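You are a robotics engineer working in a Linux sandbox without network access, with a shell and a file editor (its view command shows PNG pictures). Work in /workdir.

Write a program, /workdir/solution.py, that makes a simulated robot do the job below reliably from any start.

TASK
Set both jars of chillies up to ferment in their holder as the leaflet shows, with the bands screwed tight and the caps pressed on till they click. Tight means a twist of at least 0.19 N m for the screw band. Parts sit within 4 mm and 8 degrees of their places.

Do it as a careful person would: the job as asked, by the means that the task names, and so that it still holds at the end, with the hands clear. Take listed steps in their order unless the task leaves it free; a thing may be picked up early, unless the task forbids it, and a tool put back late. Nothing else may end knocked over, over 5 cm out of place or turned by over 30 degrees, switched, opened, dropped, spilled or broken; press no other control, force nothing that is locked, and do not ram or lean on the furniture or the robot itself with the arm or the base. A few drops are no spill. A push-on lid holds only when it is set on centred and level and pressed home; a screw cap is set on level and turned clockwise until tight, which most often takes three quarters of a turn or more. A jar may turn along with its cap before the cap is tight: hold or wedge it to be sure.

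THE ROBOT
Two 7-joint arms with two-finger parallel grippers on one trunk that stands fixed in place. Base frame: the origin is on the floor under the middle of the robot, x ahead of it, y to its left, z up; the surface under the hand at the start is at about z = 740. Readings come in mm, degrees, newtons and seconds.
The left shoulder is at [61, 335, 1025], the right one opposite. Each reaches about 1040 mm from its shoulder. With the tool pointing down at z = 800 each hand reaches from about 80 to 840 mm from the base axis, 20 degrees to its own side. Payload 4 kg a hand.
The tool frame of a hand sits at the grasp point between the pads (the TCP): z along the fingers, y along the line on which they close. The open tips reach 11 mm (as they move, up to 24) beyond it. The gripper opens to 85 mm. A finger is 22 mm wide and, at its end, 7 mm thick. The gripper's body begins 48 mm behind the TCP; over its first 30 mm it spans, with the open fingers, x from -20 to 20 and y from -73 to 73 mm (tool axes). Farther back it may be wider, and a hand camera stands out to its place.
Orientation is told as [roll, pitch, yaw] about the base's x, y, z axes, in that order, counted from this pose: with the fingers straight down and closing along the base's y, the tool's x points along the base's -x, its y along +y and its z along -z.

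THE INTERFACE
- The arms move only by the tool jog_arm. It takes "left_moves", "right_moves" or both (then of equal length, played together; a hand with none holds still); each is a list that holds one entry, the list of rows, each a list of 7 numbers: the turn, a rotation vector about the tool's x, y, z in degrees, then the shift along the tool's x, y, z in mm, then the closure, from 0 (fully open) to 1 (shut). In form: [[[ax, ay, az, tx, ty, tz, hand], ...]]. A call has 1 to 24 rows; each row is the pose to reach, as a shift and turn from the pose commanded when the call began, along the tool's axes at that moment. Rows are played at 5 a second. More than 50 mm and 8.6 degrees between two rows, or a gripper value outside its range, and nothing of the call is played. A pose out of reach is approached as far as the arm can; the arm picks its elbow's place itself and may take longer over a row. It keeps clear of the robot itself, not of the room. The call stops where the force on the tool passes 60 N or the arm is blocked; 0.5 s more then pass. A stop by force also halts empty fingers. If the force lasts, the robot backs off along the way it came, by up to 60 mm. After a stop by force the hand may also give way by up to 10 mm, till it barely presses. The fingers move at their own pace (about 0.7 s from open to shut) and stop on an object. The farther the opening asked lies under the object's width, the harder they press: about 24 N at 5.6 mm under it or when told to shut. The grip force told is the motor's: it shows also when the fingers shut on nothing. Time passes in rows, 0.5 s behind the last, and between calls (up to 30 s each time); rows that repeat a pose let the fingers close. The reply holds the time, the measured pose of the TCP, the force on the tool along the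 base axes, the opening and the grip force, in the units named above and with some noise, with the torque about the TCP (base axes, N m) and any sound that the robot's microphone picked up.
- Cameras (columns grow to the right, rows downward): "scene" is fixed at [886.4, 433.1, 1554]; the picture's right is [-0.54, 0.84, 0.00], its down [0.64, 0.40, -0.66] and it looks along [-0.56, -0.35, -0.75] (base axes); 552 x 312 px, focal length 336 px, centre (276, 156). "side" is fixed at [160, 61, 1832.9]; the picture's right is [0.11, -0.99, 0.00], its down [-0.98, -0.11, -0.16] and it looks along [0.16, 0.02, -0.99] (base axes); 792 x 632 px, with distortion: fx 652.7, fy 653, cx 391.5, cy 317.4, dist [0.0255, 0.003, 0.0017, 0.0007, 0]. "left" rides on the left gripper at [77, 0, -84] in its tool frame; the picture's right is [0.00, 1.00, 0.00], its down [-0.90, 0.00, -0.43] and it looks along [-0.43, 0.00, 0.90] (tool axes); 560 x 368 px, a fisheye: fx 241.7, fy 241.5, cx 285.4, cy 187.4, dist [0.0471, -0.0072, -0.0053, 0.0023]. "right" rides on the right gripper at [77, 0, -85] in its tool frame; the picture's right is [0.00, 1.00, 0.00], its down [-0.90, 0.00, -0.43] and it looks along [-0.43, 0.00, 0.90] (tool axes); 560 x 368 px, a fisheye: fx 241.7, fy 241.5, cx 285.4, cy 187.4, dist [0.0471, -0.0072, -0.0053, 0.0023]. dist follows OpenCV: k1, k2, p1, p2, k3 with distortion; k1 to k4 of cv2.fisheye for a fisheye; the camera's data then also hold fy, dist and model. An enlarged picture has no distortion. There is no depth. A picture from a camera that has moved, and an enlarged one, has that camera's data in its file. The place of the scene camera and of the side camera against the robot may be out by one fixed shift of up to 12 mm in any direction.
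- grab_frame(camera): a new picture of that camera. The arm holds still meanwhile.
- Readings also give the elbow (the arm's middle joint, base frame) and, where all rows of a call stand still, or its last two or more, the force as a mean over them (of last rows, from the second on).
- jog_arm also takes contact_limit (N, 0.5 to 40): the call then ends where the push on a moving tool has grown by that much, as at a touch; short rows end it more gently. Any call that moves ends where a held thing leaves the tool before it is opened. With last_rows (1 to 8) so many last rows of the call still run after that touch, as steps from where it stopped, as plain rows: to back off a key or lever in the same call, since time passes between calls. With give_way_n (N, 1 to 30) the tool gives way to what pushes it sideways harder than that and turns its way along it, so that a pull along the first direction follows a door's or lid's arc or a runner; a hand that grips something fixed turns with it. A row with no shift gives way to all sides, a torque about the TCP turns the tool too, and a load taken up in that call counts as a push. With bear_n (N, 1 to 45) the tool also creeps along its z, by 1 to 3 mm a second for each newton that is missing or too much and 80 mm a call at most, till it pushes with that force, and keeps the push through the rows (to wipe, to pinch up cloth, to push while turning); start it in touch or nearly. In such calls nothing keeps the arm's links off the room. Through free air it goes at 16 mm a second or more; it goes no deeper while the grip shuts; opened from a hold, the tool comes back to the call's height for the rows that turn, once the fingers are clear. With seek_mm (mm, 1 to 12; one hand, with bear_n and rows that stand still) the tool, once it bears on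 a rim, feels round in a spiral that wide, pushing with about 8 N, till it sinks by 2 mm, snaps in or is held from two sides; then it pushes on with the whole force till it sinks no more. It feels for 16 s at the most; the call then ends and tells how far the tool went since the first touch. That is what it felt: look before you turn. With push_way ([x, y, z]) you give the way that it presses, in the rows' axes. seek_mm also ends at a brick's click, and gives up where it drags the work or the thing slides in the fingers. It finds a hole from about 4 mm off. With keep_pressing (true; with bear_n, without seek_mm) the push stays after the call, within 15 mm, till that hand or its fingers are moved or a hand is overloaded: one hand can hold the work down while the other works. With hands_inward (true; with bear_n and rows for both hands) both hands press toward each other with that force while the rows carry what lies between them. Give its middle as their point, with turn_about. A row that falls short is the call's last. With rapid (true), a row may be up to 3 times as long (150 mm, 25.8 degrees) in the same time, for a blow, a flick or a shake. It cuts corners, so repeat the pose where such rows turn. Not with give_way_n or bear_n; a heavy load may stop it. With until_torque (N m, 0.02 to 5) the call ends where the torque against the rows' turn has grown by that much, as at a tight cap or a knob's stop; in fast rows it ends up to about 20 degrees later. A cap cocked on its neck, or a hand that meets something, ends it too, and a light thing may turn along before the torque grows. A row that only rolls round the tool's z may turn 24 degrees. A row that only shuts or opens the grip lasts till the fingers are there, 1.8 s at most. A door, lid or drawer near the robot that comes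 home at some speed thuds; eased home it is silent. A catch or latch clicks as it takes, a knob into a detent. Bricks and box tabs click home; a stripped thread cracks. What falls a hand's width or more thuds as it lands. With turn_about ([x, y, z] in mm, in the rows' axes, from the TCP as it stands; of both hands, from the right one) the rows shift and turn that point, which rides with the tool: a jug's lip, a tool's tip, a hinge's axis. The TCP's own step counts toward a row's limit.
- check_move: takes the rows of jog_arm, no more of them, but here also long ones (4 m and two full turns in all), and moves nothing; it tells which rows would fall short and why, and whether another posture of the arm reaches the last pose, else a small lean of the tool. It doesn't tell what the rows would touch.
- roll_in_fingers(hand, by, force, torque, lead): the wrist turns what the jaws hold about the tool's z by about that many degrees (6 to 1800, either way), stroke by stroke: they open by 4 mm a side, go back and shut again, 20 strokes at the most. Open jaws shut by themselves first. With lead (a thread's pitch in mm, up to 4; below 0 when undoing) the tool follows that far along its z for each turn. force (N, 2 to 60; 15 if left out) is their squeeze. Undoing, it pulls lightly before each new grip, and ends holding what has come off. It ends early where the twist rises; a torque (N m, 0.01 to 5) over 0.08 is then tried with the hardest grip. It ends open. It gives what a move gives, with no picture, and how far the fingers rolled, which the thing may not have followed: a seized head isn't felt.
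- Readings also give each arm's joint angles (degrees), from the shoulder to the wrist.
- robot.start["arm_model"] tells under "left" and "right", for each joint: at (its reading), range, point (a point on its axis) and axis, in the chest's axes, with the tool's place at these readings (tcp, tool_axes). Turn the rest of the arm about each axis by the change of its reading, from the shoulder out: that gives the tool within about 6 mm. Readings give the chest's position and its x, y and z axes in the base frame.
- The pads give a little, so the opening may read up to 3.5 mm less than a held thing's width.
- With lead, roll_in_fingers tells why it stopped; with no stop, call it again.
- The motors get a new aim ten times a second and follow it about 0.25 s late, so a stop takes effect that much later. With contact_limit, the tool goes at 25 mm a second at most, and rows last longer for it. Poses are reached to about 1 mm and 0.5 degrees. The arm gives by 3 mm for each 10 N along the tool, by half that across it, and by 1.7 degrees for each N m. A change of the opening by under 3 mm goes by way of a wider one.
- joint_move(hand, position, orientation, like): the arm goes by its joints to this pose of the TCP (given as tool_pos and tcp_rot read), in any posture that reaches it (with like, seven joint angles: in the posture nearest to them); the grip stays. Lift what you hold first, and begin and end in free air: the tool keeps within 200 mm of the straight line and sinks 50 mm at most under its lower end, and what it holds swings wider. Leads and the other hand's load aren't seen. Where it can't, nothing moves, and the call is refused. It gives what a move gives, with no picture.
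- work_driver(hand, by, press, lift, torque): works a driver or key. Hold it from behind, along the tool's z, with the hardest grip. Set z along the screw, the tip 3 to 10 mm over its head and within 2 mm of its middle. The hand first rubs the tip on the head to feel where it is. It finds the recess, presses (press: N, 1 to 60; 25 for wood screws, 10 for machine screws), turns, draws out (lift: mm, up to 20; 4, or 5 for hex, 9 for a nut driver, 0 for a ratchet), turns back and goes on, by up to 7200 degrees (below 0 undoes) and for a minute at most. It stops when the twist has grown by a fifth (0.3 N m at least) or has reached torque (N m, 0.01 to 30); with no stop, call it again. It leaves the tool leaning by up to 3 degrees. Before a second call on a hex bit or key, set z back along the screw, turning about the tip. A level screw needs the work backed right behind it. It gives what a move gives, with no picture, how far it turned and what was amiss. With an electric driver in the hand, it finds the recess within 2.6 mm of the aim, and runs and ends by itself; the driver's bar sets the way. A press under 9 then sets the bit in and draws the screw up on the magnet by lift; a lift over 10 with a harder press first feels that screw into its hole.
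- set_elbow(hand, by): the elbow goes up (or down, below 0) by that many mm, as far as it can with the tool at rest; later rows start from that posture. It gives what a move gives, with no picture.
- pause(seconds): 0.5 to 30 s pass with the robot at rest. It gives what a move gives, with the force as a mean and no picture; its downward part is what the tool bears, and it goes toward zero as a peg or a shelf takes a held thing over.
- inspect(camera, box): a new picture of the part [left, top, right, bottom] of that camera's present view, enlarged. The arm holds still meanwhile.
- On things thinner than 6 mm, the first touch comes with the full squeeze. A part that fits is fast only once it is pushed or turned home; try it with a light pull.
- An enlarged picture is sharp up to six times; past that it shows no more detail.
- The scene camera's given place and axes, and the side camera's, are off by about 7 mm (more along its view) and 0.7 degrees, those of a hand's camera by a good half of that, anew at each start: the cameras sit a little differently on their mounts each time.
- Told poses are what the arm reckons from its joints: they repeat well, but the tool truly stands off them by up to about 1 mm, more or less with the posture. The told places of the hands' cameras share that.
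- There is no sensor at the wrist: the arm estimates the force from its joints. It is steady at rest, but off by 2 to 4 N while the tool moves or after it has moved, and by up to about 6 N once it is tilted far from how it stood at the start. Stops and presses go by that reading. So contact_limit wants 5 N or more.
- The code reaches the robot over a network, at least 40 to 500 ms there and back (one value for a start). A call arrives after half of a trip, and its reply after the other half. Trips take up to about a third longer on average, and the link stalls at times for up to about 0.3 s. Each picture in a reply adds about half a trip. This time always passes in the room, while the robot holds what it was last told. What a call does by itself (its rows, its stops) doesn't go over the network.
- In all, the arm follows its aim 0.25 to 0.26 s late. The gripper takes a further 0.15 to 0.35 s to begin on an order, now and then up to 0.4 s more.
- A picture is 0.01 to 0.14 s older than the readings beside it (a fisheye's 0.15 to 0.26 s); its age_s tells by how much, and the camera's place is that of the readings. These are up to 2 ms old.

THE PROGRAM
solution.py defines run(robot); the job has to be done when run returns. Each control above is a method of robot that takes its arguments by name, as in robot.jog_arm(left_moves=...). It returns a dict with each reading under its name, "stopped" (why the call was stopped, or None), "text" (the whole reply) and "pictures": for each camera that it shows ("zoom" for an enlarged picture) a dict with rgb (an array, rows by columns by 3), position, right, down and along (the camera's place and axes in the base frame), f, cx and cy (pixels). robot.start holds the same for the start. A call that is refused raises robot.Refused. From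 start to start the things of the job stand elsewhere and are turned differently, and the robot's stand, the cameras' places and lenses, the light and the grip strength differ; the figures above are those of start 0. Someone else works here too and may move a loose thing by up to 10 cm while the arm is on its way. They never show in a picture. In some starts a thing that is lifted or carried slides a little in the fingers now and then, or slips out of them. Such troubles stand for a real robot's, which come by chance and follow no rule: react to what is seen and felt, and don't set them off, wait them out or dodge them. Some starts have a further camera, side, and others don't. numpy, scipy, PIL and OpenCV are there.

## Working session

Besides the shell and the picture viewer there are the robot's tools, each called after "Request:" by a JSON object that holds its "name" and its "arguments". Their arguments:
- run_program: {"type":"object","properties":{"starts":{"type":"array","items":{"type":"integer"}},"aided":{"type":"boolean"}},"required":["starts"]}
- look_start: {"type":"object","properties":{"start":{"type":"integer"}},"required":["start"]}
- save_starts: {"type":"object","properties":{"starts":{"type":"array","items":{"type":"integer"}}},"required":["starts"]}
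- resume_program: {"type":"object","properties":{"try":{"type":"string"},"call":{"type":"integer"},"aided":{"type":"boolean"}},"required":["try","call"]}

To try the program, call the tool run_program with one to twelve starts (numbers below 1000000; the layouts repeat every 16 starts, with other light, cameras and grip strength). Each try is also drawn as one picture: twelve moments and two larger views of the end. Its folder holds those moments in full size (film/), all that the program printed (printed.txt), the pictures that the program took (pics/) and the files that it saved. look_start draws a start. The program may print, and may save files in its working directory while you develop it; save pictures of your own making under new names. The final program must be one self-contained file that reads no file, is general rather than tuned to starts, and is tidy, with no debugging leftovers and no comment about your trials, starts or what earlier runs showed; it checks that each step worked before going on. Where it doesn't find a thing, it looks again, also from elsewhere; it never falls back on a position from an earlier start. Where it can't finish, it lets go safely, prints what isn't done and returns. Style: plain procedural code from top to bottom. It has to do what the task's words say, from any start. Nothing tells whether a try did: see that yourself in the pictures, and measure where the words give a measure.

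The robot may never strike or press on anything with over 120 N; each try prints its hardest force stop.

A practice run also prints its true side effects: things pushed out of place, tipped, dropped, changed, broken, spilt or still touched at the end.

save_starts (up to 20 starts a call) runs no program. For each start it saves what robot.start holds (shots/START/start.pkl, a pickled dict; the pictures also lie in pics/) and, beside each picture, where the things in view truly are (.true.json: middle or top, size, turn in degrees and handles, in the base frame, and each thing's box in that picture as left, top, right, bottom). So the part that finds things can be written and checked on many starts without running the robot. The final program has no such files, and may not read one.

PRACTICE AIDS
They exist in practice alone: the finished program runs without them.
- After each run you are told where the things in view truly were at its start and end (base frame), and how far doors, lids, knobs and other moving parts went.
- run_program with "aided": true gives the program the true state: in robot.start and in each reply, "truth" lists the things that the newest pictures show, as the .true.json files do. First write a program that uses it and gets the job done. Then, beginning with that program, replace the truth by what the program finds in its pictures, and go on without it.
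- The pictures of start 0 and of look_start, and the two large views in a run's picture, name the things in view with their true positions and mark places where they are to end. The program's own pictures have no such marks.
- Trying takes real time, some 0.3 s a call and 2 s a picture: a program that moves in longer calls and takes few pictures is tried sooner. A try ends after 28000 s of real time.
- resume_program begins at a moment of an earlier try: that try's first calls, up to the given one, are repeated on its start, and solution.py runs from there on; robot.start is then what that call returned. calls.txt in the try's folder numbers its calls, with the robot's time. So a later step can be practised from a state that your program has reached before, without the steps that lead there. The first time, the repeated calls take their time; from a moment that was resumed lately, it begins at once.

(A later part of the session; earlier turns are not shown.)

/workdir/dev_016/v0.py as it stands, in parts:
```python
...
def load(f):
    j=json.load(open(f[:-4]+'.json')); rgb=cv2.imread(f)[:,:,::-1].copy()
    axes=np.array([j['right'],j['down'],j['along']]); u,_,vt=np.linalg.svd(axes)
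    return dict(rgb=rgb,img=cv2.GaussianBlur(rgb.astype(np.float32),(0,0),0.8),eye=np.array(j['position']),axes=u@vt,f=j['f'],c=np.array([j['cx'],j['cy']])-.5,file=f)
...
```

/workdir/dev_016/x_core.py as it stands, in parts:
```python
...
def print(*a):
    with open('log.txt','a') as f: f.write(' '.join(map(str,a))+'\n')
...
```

```bash
cd /workdir && cat dev/z_debug.py && cat dev/build.sh && cat dev/L.sh && cat dev/rp.py && ls runs/016_start124 && for d in runs/016_start*; do echo == $d; grep -v '^ *$' $d/printed.txt | cut -c1-170 | grep -E 'TIGHT|CENTRE' | head -12; done
```

```text
# ======== development wrappers
import pickle as _pk, time as _tm, json as _js, builtins as _bi, traceback as _tb
np.set_printoptions(precision=1, suppress=True, linewidth=220)
_D = dict(calls=0, t=0, truth=[], npic=0, world=None, arms=None)
def _log(*a):
    with open('log.txt', 'a') as f: f.write('%4d %6.1f ' % (_D['calls'], _D['t']) + ' '.join(map(str, a)) + '\n')
def print(*a):
    _log('PRINT', *a); _bi.print('[%d]' % _D['calls'], *a)
class _Rob:
    def __init__(s, r): s.r = r; s.start = r.start; s.Refused = r.Refused
    def __getattr__(s, n):
        def f(**k):
            _D['calls'] += 1
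            try: r = getattr(s.r, n)(**k)
            except s.r.Refused as e: _log('REFUSED', n, e); raise
            _D['t'] = r.get('time', _D['t']) or _D['t']; _D['last'] = r
            if r.get('truth'): T = r['truth']; _D['truth'] = T['things'] if isinstance(T, dict) else T
            if n == 'inspect': _D['npic'] += 1
            if n == 'check_move' and 'every row is in reach' not in r['text']: _log('  CHECK', r['text'][:330].replace('\n', ' | '))
            return r
        return f
def _kind(n): return n[:-11] + ' jar' if n.endswith('jar') else n.split()[-1]
def _desc(p):
    s = '%s %s tilt %.1f score %.2f' % (p['kind'], p['pos'], tilt(p), p.get('score', -1))
    T = [t for t in _D['truth'] if _kind(t['name']) == p['kind']]
    if T:
        t = min(T, key=lambda t: np.linalg.norm(middle(p) - t['centre'])); s += ' | err %s tilt %s yaw %s' % (middle(p) - t['centre'], t.get('tilt'), t.get('yaw'))
    return s
def _wrap(name, after=None, before=None):
    f = globals()[name]
    def g(*a, **k):
        if before: before(*a, **k)
        t0 = _tm.process_time(); r = f(*a, **k)
        if after: after(r, _tm.process_time() - t0, *a, **k)
        return r
    globals()[name] = g
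def _mv(r, dt, arm, *w, **k):
    s = arm['side']; h = [l for l in r['text'].split('\n') if 'heard' in l or 'seek' in l or 'short' in l]
    _log('   mv', s[0], arm['pose'][:6], 'e', (arm['pose'] - w[-1])[:3] if w else '', 'F', r[s + '_contact_force'], 'Tz', r[s + '_wrist_torque'][2], 'w', arm['width'],
         {a: b for a, b in k.items() if a not in ('step', 'hold', 'swing', 'push_way')} or '', (r['stopped'] or '')[:70], h or '')
_wrap('move', _mv)
def _snap(r, dt, arm, *a):
    r['n'] = _D['npic']
    with open('snaps.pkl', 'ab') as f: _pk.dump(dict(n=_D['npic'], call=_D['calls'], arm={k: v for k, v in arm.items() if k not in ('robot', 'camera')}, args=a, truth=_D['truth'], by=_tb.extract_stack()[-3].name,
                                                     world=_D['world'] and {k: v for k, v in _D['world'].items() if k != 'fixtures'}), f)
_wrap('snapshot', _snap)
_wrap('fit_holder', lambda r, dt, *a, **k: _log('  holder', np.round(r[0], 2).tolist(), np.round(r[1], 2).tolist(), 'q %.2f cpu %.1f' % (r[2], dt)))
_wrap('red_side', lambda r, dt, *a: _log('  labels %.2f' % r))
def _lr(r, dt, arm, world, point, half):
    _log('  loose', len(world['loose']), 'of', sum(still_loose(world).values()), 'cpu %.1f' % dt)
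def _setw(arm, world, *a): _D['world'] = world
_wrap('look_round', _lr, _setw)
_wrap('measure', lambda r, dt, arm, world, g: _log('  MEAS %s %.2f tilt %.0f ->' % (g['kind'], g['score'], tilt(g)), 'e %.2f c %.2f' % (r[1]['edges'], r[1]['colours']), _desc(r[1])))
def _gb(world, dt, arms):
    for p in world['loose']: _log('     ', _desc(p))
    _log('     leaflet', world['leaflet'])
    if _ONLY_SURVEY: raise SystemExit
_wrap('get_bearings', _gb)
_wrap('centre_weight', None, lambda arm, w, m: _log('  CENTRE', m['pos'] - w['pos']))
_wrap('plan_grasp', lambda r, dt, arm, world, part: _log('  grasp', r and (r[0], r[1]), 'cpu %.1f' % dt))
_wrap('look_closely', lambda r, dt, *a: _log('  CLOSE', _desc(r[1]), 'cpu %.1f' % dt))
_wrap('closed_end', lambda r, dt, *a: _log('  closed end', r))
_wrap('measure_held', lambda r, dt, arm: _log('  HELD', _desc(carried(arm)), 'tool', arm['held']['pos'], np.degrees(arm['held']['axis'][:2])), lambda arm: _log('  prior', arm['held']['pos'], np.degrees(arm['held']['axis'][:2])))
_wrap('sight_target', lambda r, dt, arm, world, stack: _log('  TARGET', r, 'pocket', pocket(world, stack)[:2]))
_wrap('lower', lambda r, dt, arm, level: _log('  LOWER above %.1f' % r, 'foot', carried(arm)['pos'] - [0, 0, 762]))
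_wrap('look_at_placed', lambda r, dt, arm, world, part: _log('  PLACED', _desc(r), 'shift', r['pos'] - part['pos']))
def _yaws(arm, band):
    if _D['truth'] and _SPY:
        _real_snapshot(arm, middle(band), 70); _log('  YAWS', [(_kind(t['name']), t['yaw']) for t in _D['truth'] if np.hypot(*(t['centre'] - band['pos'])[:2]) < 10 and _kind(t['name']) in ('band', 'red jar', 'green jar')])
_real_snapshot = snapshot
def _rl(r, dt, arm, by, **k):
    if 'bear_n' in k and _D['truth'] and _SPY:
        p = arm['pose'][:3] - 20 * UP
        _real_snapshot(arm, p, 90); y = {_kind(t['name'])[-3:]: t['yaw'] for t in _D['truth'] if np.hypot(*(t['centre'] - p)[:2]) < 20}
        _log('  ROLL', k['bear_n'], y.get('jar'), y.get('and'), 'rel', (y.get('and', 0) - y.get('jar', 0)) % 360, 'Tz', r[arm['side'] + '_wrist_torque'][2], r['stopped'] or '')
_wrap('roll', _rl)
_wrap('tighten', lambda r, dt, arm, band: (_log('  TIGHT', r), _yaws(arm, band)), _yaws)
def _save(arms, world, stack, kind):
    _log('=====', stack['jar'], kind)
    _pk.dump(([{k: v for k, v in a.items() if k != 'robot'} for a in arms], world), open('state_%d.pkl' % _D['calls'], 'wb'))
_wrap('add_part', None, _save)
_run = run
def run(robot):
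    robot = _Rob(robot)
    try:
        if _RESUME:
            arms, world = _pk.load(open(_RESUME[0], 'rb')); _D['world'] = world
            for a in arms: a['robot'] = robot; a.setdefault('adrift', True); a.setdefault('clicked', False); a.setdefault('grasp', a['pose'])
            world.setdefault('failed', []); [s.setdefault('undone', []) for s in world['stacks']]
            for side, kind in _RESUME[1]:
                stack = [s for s in world['stacks'] if s['jar'][0] == side][0]
                arm = add_part(arms, world, stack, kind)
                if kind == 'band': close_band(arm, world, stack)
        else: _run(robot)
    except SystemExit: pass
    except Exception: print(_tb.format_exc())
_RESUME = _ONLY_SURVEY = _SPY = None
#!/bin/bash
cd /workdir; cat dev/a_head.py dev/b_vis.py dev/c_arm.py dev/d_task.py > /tmp/final.py
if [ "$1" = final ]; then cp /tmp/final.py solution.py; else cat /tmp/final.py dev/z_debug.py > solution.py; [ -n "$1" ] && echo "$1" >> solution.py; fi
python3 -c "import ast;ast.parse(open('solution.py').read())"; python3 -m pyflakes /tmp/final.py 2>/dev/null; wc -l /tmp/final.py
#!/bin/bash
# L.sh run from to [width]
awk -v a=$2 -v b=$3 '$1>=a && $1<=b' /workdir/runs/$1/log.txt | grep -v "  prior\|^.\{12\}      [a-z]\|  holder" | sed 's/  */ /g; s/np.float64//g; s/array//g; s/stopped in row/STOP/; s/contact_limit/cl/' | cut -c1-${4:-165}
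# offline replay of snapshots
import sys,pickle,json,glob,time,os
import numpy as np, cv2
np.set_printoptions(precision=2,suppress=True,linewidth=200)
exec(''.join(open('/workdir/dev/'+f).read() for f in ('a_head.py','b_vis.py','c_arm.py','d_task.py')))
sys.path.insert(0,'/workdir/dev'); from mont import mont
def raw(f):
    j=json.load(open(f[:-4]+'.json')); j['rgb']=cv2.imread(f)[:,:,::-1].copy(); return j
_S={}
def snaps(d):
    d=d if '/' in d else '/workdir/runs/'+d
    if d not in _S:
        L=[]
        with open(d+'/snaps.pkl','rb') as f:
            while 1:
                try: L.append(pickle.load(f))
                except EOFError: break
        F=sorted(glob.glob(d+'/pics/*zoom.png'), key=lambda f:int(os.path.basename(f).split('_')[0]))
        for s in L: s['file']=F[s['n']-1]; s['run']=os.path.basename(d)
        _S[d]=L
    return _S[d]
def at(d,call): return [s for s in snaps(d) if s['call']==call][0]
class Fake:
    def __init__(s,r): s.r=r
    def inspect(s,**k): return {'pictures':{'zoom':s.r}}
def getpic(s):
    r=raw(s['file']); arm=dict(s['arm'],robot=Fake(r),camera=dict(cx=280,cy=180,f=240,rgb=np.zeros((368,560,3))))
    p=snapshot(arm,*s['args'][:2]); p['rgb']=r['rgb']; return p
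def kindof(n): return n[:-11]+' jar' if n.endswith('jar') else n.split()[-1]
def truths(s,kind=None): return [dict(t,kind=kindof(t['name'])) for t in s['truth'] if kindof(t['name']) in SHAPES and kind in (None,kindof(t['name']))]
def tpart(t): return dict(kind=t['kind'],pos=np.array(t['centre'])-height(t['kind'])/2*UP,axis=UP)
def draw(pic,part,im=None,col=(0,255,0),rad=12):
    im=pic['rgb'].copy() if im is None else im
    for u in project(pic,match(pic,part,1)[0]): cv2.circle(im,tuple((u*16).round().astype(int)),rad,col,-1,cv2.LINE_AA,4)
    return im
def state(d,call): return pickle.load(open('/workdir/runs/%s/state_%d.pkl'%(d,call),'rb'))
def show(items,out='/tmp/m.png',cols=4,size=320):
    S=[at(d,c) for d,c in items]; mont([s['file'] for s in S],out,cols,size,['%s %d %s'%(s['run'],s['call'],s['by']) for s in S])
calls.txt
film
film.png
log.txt
pics
printed.txt
snaps.pkl
solution.py
state_239.pkl
state_258.pkl
state_283.pkl
state_384.pkl
state_404.pkl
state_424.pkl
state_480.pkl
state_537.pkl
state_561.pkl
state_581.pkl
state_600.pkl
state_620.pkl
state_640.pkl
state_89.pkl
== runs/016_start112
== runs/016_start113
== runs/016_start114
== runs/016_start115
== runs/016_start116
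== runs/016_start118
== runs/016_start119
== runs/016_start122
== runs/016_start123
== runs/016_start124
== runs/016_start126
== runs/016_start127
```

```bash
cd /workdir && for d in runs/016_start*; do echo == $d; grep -E 'TIGHT|CENTRE' $d/log.txt | cut -c1-100; done; dev/L.sh 016_start124 89 135 200
```

```text
== runs/016_start112
 260  460.0   TIGHT 0.25
 317  586.0   TIGHT 0.195
 348  658.5   TIGHT 0.23500000000000001
== runs/016_start113
 288  464.3   TIGHT 0.46
 346  585.7   TIGHT 0.395
== runs/016_start114
 260  391.3   TIGHT 0.38
 317  507.2   TIGHT 0.385
== runs/016_start115
 309  452.4   TIGHT 0.19
 340  519.0   TIGHT 0.26999999999999996
 396  628.8   TIGHT 0.25
== runs/016_start116
 260  388.6   TIGHT 0.43
 317  503.9   TIGHT 0.29000000000000004
== runs/016_start118
 239  345.8   TIGHT 0.5
 311  476.6   TIGHT 0.45999999999999996
== runs/016_start119
 261  465.6   TIGHT 0.385
 318  588.3   TIGHT 0.43000000000000005
== runs/016_start122
 262  407.6   TIGHT 0.2
 293  473.4   TIGHT 0.33999999999999997
 350  586.8   TIGHT 0.43499999999999994
== runs/016_start123
 263  435.6   TIGHT 0.36
 320  554.3   TIGHT 0.365
== runs/016_start124
 375  721.2   CENTRE [-1.6 -1.2 -0.6]
 480  895.2   TIGHT 0.365
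 537 1009.8   TIGHT 0.25
== runs/016_start126
 240  366.9   TIGHT 0.435
 297  480.1   TIGHT 0.315
== runs/016_start127
 252  400.2   TIGHT 0.455
 308  508.8   TIGHT 0.4
 89 144.5 MEAS bell 0.97 tilt 2 -> e 0.97 c 1.00 bell [ 493.6 -340.6 750.2] tilt 0.2 score 0.97 | err [-0.4 0.4 0.2] tilt 0 yaw -169.0
 89 144.5 loose 14 of 14 cpu 2.2
 89 144.5 leaflet {'way': -5, 'foot': (712.3086141129488), 'ends': ((-41.05105161491964), (406.50355713052454))}
 89 144.5 ===== green jar green jar
 90 144.5 grasp (([ 532.1, -162.2, 814.3, -90. , 0. , -0. , 0. ]), 76) cpu 0.3
 91 150.8 mv r [ 532.2 -162.3 914.7 -90.2 -0.1 0.2] e [ 0.1 -0.1 -0.1] F [-1.2, -2.1, -0.1] Tz -0.1 w 76.4 
 92 150.8 MEAS green jar 0.93 tilt 1 -> e 0.93 c 1.00 green jar [ 531.6 -163.7 749.7] tilt 0.2 score 0.93 | err [-0.3 -0.6 -0.3] tilt 0 yaw -136.0
 93 150.8 loose 14 of 14 cpu 0.3
 93 150.8 CLOSE green jar [ 531.6 -163.7 749.6] tilt 0.2 score 0.93 | err [-0.3 -0.7 -0.4] tilt 0 yaw -136.0 cpu 0.5
 94 150.8 grasp (([ 531.6, -163.7, 814.3, -90. , 0. , -0. , 0. ]), 76) cpu 0.2
 95 153.2 mv r [ 531.2 -163.7 881.2 -90.2 -0.1 0.2] e [-0.4 0. 0.2] F [-2.4, 0.5, 0.8] Tz -0.06 w 76.4 
 97 157.0 mv r [ 531.3 -163.4 813.9 -89.8 0. -0. ] e [-0.4 0.3 -0.4] F [-2.0, -1.7, 0.5] Tz -0.01 w 76.4 {'cl': 8} 
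 98 158.9 mv r [ 531.6 -163.3 814.1 -89.8 0.1 0. ] e F [-1.6, -2.0, 0.4] Tz -0.01 w 56.4 
 99 159.9 mv r [ 531.4 -164.2 843.9 -89.9 0.1 0. ] e [-0.2 -0.6 -0.3] F [-0.5, 0.0, -4.1] Tz 0.05 w 56.4 
 100 164.0 mv r [ 533.5 -46.1 882.3 -179.9 0.2 -0.1] e [ 0.9 -0.4 0.2] F [-1.4, -0.3, -3.2] Tz 0.05 w 56.4 
 101 164.0 HELD green jar [532.9 -45.7 818.1] tilt 0.5 score 0.78 | err [ 0.2 -1. 0.1] tilt 0 yaw 134.0 tool [-0.7 -0.2 64.2] [0.5 0.1]
 102 164.0 TARGET [570. -45.8] pocket [570. -45.8]
 103 165.2 mv r [ 540.4 -46.5 880.7 -180.3 0.3 -0.1] e [-29.8 -0.7 31.5] F [-1.0, -0.8, -3.6] Tz -0.05 w 56.4 ['right hand out of reach, approached as far as the arm can: row 1 (row 1: joint 1 at its 
 104 168.9 mv r [ 540.6 -47. 844.1 -180.4 0.2 -0.1] e [ 0.2 -0.5 20.9] F [-1.6, -1.6, -2.7] Tz -0.04 w 56.4 {'cl': 6} STOP 15 (right hand): the force on the tool changed by as mu 
 105 170.1 mv r [ 540.7 -46.8 844. -180.4 -0.1 -0.1] e [ 0.1 0.2 20.8] F [-2.2, -2.2, -3.2] Tz -0.03 w 56.4 {'cl': 7} STOP 3 (right hand): the force on the tool changed by as muc 
 105 170.1 LOWER above 20.8 foot [540.1 -46.7 17.8]
 106 187.3 mv r [ 543.1 -44.4 843.8 -180.4 0.2 -0.1] e F [-4.2, 0.9, 5.9] Tz 0.0 w 56.4 {'seek_mm': 3, 'bear_n': 12} ['right hand out of reach, approached as far as the arm can: row 3 (row 3: joint 1 
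 107 188.5 mv r [ 543.7 -46.9 865.4 -179.4 0.2 -0.1] e [ 0.6 -2.5 -3.4] F [-1.2, 0.7, -3.6] Tz -0.06 w 56.4 
 108 190.3 mv r [ 533.4 -45.7 883.1 -180.3 0.1 -0.1] e [ 0.8 -0. 0.7] F [-0.2, -0.8, -4.5] Tz 0.01 w 56.4 
 109 190.3 HELD green jar [532.9 -46. 818.9] tilt 0.8 score 0.78 | err [ 0.6 -1.1 -0.1] tilt 0 yaw 133.0 tool [-0.6 0.4 64.2] [ 0.9 -0. ]
 110 190.3 TARGET [570.1 -46. ] pocket [570.1 -46. ]
 111 191.4 mv r [ 538.2 -46.1 880. -180.3 0.1 -0.1] e [-31.5 -0.4 30.8] F [-0.8, -2.4, -3.2] Tz -0.01 w 56.4 ['right hand out of reach, approached as far as the arm can: row 1 (row 1: joint 1 at its e
 112 195.0 mv r [ 539. -46. 844.1 -180.3 0.3 -0.5] e [ 0.8 0.1 20.9] F [-1.8, 0.0, -2.5] Tz -0.09 w 56.4 {'cl': 6} STOP 15 (right hand): the force on the tool changed by as mu 
 113 196.2 mv r [ 539. -45.7 844. -180.3 0.1 -0.5] e [ 0. 0.3 20.8] F [-2.1, -0.3, -2.8] Tz -0.11 w 56.4 {'cl': 7} STOP 3 (right hand): the force on the tool changed by as muc 
 113 196.2 LOWER above 20.8 foot [538.9 -46. 17.8]
 114 213.5 mv r [ 539.7 -49.9 844.1 -180.6 0.1 -0.4] e F [-1.2, -2.0, 5.5] Tz 0.01 w 56.4 {'seek_mm': 3, 'bear_n': 12} ['right hand out of reach, approached as far as the arm can: row 3 (row 3: joint 
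 115 214.7 mv r [ 538.2 -50.1 865.2 -179.6 0.1 -0.6] e [-1.5 -0.2 -3.9] F [-2.0, -0.4, -5.7] Tz -0.07 w 56.4 
 116 216.3 mv r [ 532.4 -45.6 882.7 -179.6 0.3 0.2] e [-0.2 0.1 0.1] F [-1.2, -1.4, -3.2] Tz 0.04 w 56.4 
 117 216.3 HELD green jar [531.2 -45.4 818.5] tilt 1.3 score 0.78 | err [ 0.3 -0.6 -0.6] tilt 1 yaw 134.0 tool [-1. 0.1 64.2] [ 1.1 -0.1]
 118 216.3 TARGET [570.3 -45.8] pocket [570.3 -45.8]
 119 217.6 mv r [ 539.4 -47.2 880.9 -180.1 0.3 0.1] e [-31.6 -1.5 31.6] F [-3.4, -1.7, -2.9] Tz -0.04 w 56.4 ['right hand out of reach, approached as far as the arm can: row 1 (row 1: joint 1 at its e
 120 221.3 mv r [ 539.7 -47.2 844.4 -180.1 0.3 0.2] e [ 0.3 0. 21.2] F [-1.6, -0.9, -1.8] Tz 0.01 w 56.4 {'cl': 6} STOP 15 (right hand): the force on the tool changed by as mu 
 121 222.5 mv r [ 539.6 -47.1 844.4 -180.1 0.3 0.2] e [-0.1 0.1 21.2] F [-2.3, -1.3, -2.6] Tz 0.01 w 56.4 {'cl': 7} STOP 3 (right hand): the force on the tool changed by as muc 
 121 222.5 LOWER above 21.2 foot [538.4 -46.9 18.2]
 122 239.7 mv r [ 540. -50.4 844.2 -181.2 0.4 -0.3] e F [0.5, 0.5, 3.6] Tz 0.1 w 56.4 {'seek_mm': 3, 'bear_n': 12} 
 123 240.9 mv r [ 538.5 -51.2 866. -180.2 0.4 -0.2] e [-1.5 -0.8 -3.2] F [-2.0, -0.7, -3.6] Tz 0.05 w 56.4 
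 124 242.6 mv r [ 534.4 -46.7 882.2 -180.2 0.3 0.1] e [ 1.8 -1. -0.5] F [-1.3, -2.5, -4.0] Tz 0.03 w 56.4 
 125 242.6 HELD green jar [533.8 -46.6 818.3] tilt 0.9 score 0.78 | err [ 0.6 -0.8 0.3] tilt 0 yaw 134.0 tool [-0.5 0.3 63.9] [ 0.8 -0.1]
 126 242.6 TARGET [570.3 -45.9] pocket [570.3 -45.9]
 127 243.8 mv r [ 534.4 -46.7 882.3 -180.2 0.2 0.1] e [-34.6 -0.9 33.4] F [-1.2, -2.7, -4.1] Tz 0.02 w 56.4 ['right hand out of reach, approached as far as the arm can: row 1 (row 1: joint 1 at its en
 128 247.5 mv r [ 534.2 -46.6 844.1 -180.2 0.2 0.1] e [-0.2 0.1 21.2] F [-2.1, -1.8, -3.8] Tz -0.03 w 56.4 {'cl': 6} STOP 16 (right hand): the force on the tool changed by as mu 
 129 248.8 mv r [ 534.1 -46.5 844.1 -180.2 0.2 0.1] e [-0.1 0.1 21.2] F [-1.7, -1.3, -3.9] Tz -0.07 w 56.4 {'cl': 7} STOP 3 (right hand): the force on the tool changed by as muc 
 129 248.8 LOWER above 21.2 foot [533.5 -46.6 18.2]
 130 266.0 mv r [ 534.9 -49.8 843.9 -181.9 0.1 -0.1] e F [-0.5, 0.4, 5.8] Tz 0.1 w 56.4 {'seek_mm': 3, 'bear_n': 12} ['right hand out of reach, approached as far as the arm can: row 3 (row 3: joint 1 
 131 267.2 mv r [ 533.1 -50.3 866.1 -180.9 -0. -0.1] e [-1.8 -0.5 -2.8] F [-0.8, -2.5, -4.1] Tz -0.01 w 56.4 
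 132 268.8 mv r [ 532.9 -46. 881.6 -180. 0.2 -0.1] e [ 0.3 -0.3 -0.7] F [-1.8, -1.5, -4.1] Tz 0.01 w 56.4 
 133 268.8 HELD green jar [532.6 -46. 817.5] tilt 0.4 score 0.81 | err [-0. -1.2 0.5] tilt 0 yaw 134.0 tool [-0.4 0.3 64.1] [ 0.5 -0.1]
 134 268.8 TARGET [570. -46.1] pocket [570. -46.1]
 135 270.2 mv r [ 545.4 -47. 877.5 -179.9 0.6 0. ] e [-24.4 -2.1 28.4] F [-1.3, 0.3, -2.8] Tz -0.02 w 56.4 ['right hand out of reach, approached as far as the arm can: row 2 (row 2: joint 1 at its end
```

```bash
cd /workdir && grep -h "out of reach\|CHECK" runs/016_start*/log.txt | sed 's/.*\[.\(right\|left\) hand/\1/' | cut -c1-330 | sort | uniq -c | sort -rn | head -50; head -c 1500 runs/016_start124/calls.txt; python3 - <<'E'
import pickle
s=pickle.load(open('/workdir/shots/0/start.pkl','rb'))
print(s['arm_model'])
E
```

```text
     11 right out of reach, approached as far as the arm can: row 3 (row 3: joint 1 at its end (1 is at the shoulder); short by 0.0 mm and 0.0 degrees)']
      4 right out of reach, approached as far as the arm can: row 1 (row 1: joint 1 at its end (1 is at the shoulder); short by 6.0 mm and 0.0 degrees)']
      3 right out of reach, approached as far as the arm can: row 3 (row 3: joint 1 at its end (1 is at the shoulder); short by 8.0 mm and 1.0 degrees)']
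      3 right out of reach, approached as far as the arm can: row 1 (row 1: joint 1 at its end (1 is at the shoulder); short by 7.0 mm and 0.0 degrees)']
      2 right out of reach, approached as far as the arm can: row 2 (row 2: joint 1 at its end (1 is at the shoulder); short by 13.0 mm and 0.0 degrees)']
      2 right out of reach, approached as far as the arm can: row 1 (row 1: joint 1 at its end (1 is at the shoulder); short by 9.0 mm and 0.0 degrees)']
      2 right out of reach, approached as far as the arm can: row 1 (row 1: joint 1 at its end (1 is at the shoulder); short by 5.0 mm and 1.0 degrees)']
      2 right out of reach, approached as far as the arm can: row 1 (row 1: joint 1 at its end (1 is at the shoulder); short by 12.0 mm and 0.0 degrees)']
      1 right out of reach, approached as far as the arm can: row 9 (row 9: joint 1 at its end (1 is at the shoulder); short by 6.0 mm and 0.0 degrees)']
      1 right out of reach, approached as far as the arm can: row 3 (row 3: joint 1 at its end (1 is at the shoulder); short by 6.0 mm and 1.0 degrees)']
      1 right out of reach, approached as far as the arm can: row 3 (row 3: joint 1 at its end (1 is at the shoulder); short by 10.0 mm and 1.0 degrees)']
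      1 right out of reach, approached as far as the arm can: row 2 (row 2: joint 1 at its end (1 is at the shoulder); short by 7.0 mm and 0.0 degrees)']
      1 right out of reach, approached as far as the arm can: row 2 (row 2: joint 1 at its end (1 is at the shoulder); short by 14.0 mm and 0.0 degrees)']
      1 right out of reach, approached as far as the arm can: row 15 (row 15: joint 1 at its end (1 is at the shoulder); short by 7.0 mm and 0.0 degrees)']
      1 right out of reach, approached as far as the arm can: row 1 (row 1: joint 1 at its end (1 is at the shoulder); short by 5.0 mm and 0.0 degrees)']
      1 right out of reach, approached as far as the arm can: row 1 (row 1: joint 1 at its end (1 is at the shoulder); short by 10.0 mm and 0.0 degrees)']
1 2.2 s jog_arm
2 7.6 s jog_arm
3 10.4 s jog_arm
4 10.5 s inspect
5 13.3 s jog_arm
6 13.4 s inspect
7 15.1 s jog_arm
8 15.2 s inspect
9 18.5 s jog_arm
10 18.6 s inspect
11 21.9 s jog_arm
12 21.9 s inspect
13 23.6 s jog_arm
14 23.7 s inspect
15 27.9 s jog_arm
16 28.0 s inspect
17 33.6 s jog_arm
18 37.1 s jog_arm
19 37.2 s inspect
20 39.3 s jog_arm
21 39.4 s inspect
22 42.0 s jog_arm
23 46.5 s jog_arm
24 46.6 s inspect
25 48.3 s jog_arm
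26 48.4 s inspect
27 51.7 s jog_arm
28 51.8 s inspect
29 55.1 s jog_arm
30 55.2 s inspect
31 56.9 s jog_arm
32 56.9 s inspect
33 62.6 s jog_arm
34 64.0 s jog_arm
35 64.1 s inspect
36 66.2 s jog_arm
37 66.3 s inspect
38 68.7 s jog_arm
39 68.8 s inspect
40 72.9 s inspect
41 73.2 s inspect
42 73.5 s inspect
43 73.7 s inspect
44 74.9 s inspect
45 75.1 s inspect
46 75.4 s inspect
47 77.0 s inspect
48 77.2 s inspect
49 79.4 s jog_arm
50 79.5 s inspect
51 84.0 s inspect
52 84.2 s inspect
53 84.8 s inspect
54 85.0 s inspect
55 85.2 s inspect
56 86.7 s inspect
57 88.3 s inspect
58 89.0 s inspect
59 90.6 s inspect
60 93.1 s inspect
61 93.3 s inspect
62 96.0 s jog_arm
63 98.8 s jog_arm
64 98.9 s inspect
65 104.0 s inspect
66 104.4 s inspect
67 104.6 s inspect
68 105.1 s inspect
69 105.3 s inspect
70 105.7 s inspect
71 107.0 s inspect
72 107.3 s inspect
73 109.6 s jog_arm
74 109.7 s inspect
75 114.1 s inspect
76 114.4 s inspect
77 114.7 s inspect
78 114.9 s inspect
79 115.7 s inspect
80 122.7 s jog_arm
81 122.8 s inspect
82 127.6 s inspect
83 131.2 s jog_ar{'left': {'at': [15.69, 12.99, 28.92, 82.84, -6.41, 85.78, -166.82], 'range': [[-175.0, 175.0], [-126.0, 126.0], [-175.0, 175.0], [2.0, 145.0], [-175.0, 175.0], [-117.0, 117.0], [-175.0, 175.0]], 'point': [[60.0, 330.0, -128.4], [61.5, 335.2, 0.0], [108.7, 328.5, 205.0], [155.6, 309.5, 409.3], [359.5, 350.4, 393.2], [462.4, 374.1, 385.4], [462.5, 373.5, 217.9]], 'axis': [[0.0, 0.0, -1.0], [0.2704, 0.9627, 0.0], [0.2165, -0.0608, 0.9744], [-0.217, 0.9701, 0.1087], [0.9714, 0.2256, -0.0739], [-0.2264, 0.974, -0.0025], [0.0003, -0.0025, -1.0]], 'slides': [False, False, False, False, False, False, False], 'tcp': [462.6, 373.1, 75.9], 'tool_axes': [[-1.0, 0.0018, -0.0003], [0.0018, 1.0, -0.0025], [0.0003, -0.0025, -1.0]]}, 'right': {'at':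 [34.7, 15.48, -9.13, 83.46, 2.39, 81.27, 136.05], 'range': [[-175.0, 175.0], [-126.0, 126.0], [-175.0, 175.0], [2.0, 145.0], [-175.0, 175.0], [-117.0, 117.0], [-175.0, 175.0]], 'point': [[60.0, -330.0, -128.4], [63.1, -334.4, 0.0], [112.9, -307.7, 202.7], [154.6, -271.1, 405.8], [298.8, -123.7, 374.3], [374.1, -51.0, 358.2], [373.8, -50.8, 190.8]], 'axis': [[0.0, 0.0, 1.0], [-0.5692, 0.8222, 0.0], [-0.2194, -0.1519, -0.9637], [-0.6877, 0.7247, 0.0423], [-0.7125, -0.685, 0.1521], [-0.6929, 0.721, 0.0011], [0.001, -0.0005, 1.0]], 'slides': [False, False, False, False, False, False, False], 'tcp': [373.7, -50.8, 48.7], 'tool_axes': [[-1.0, 0.0015, 0.001], [0.0015, 1.0, 0.0005], [-0.001, 0.0005, -1.0]]}}
```

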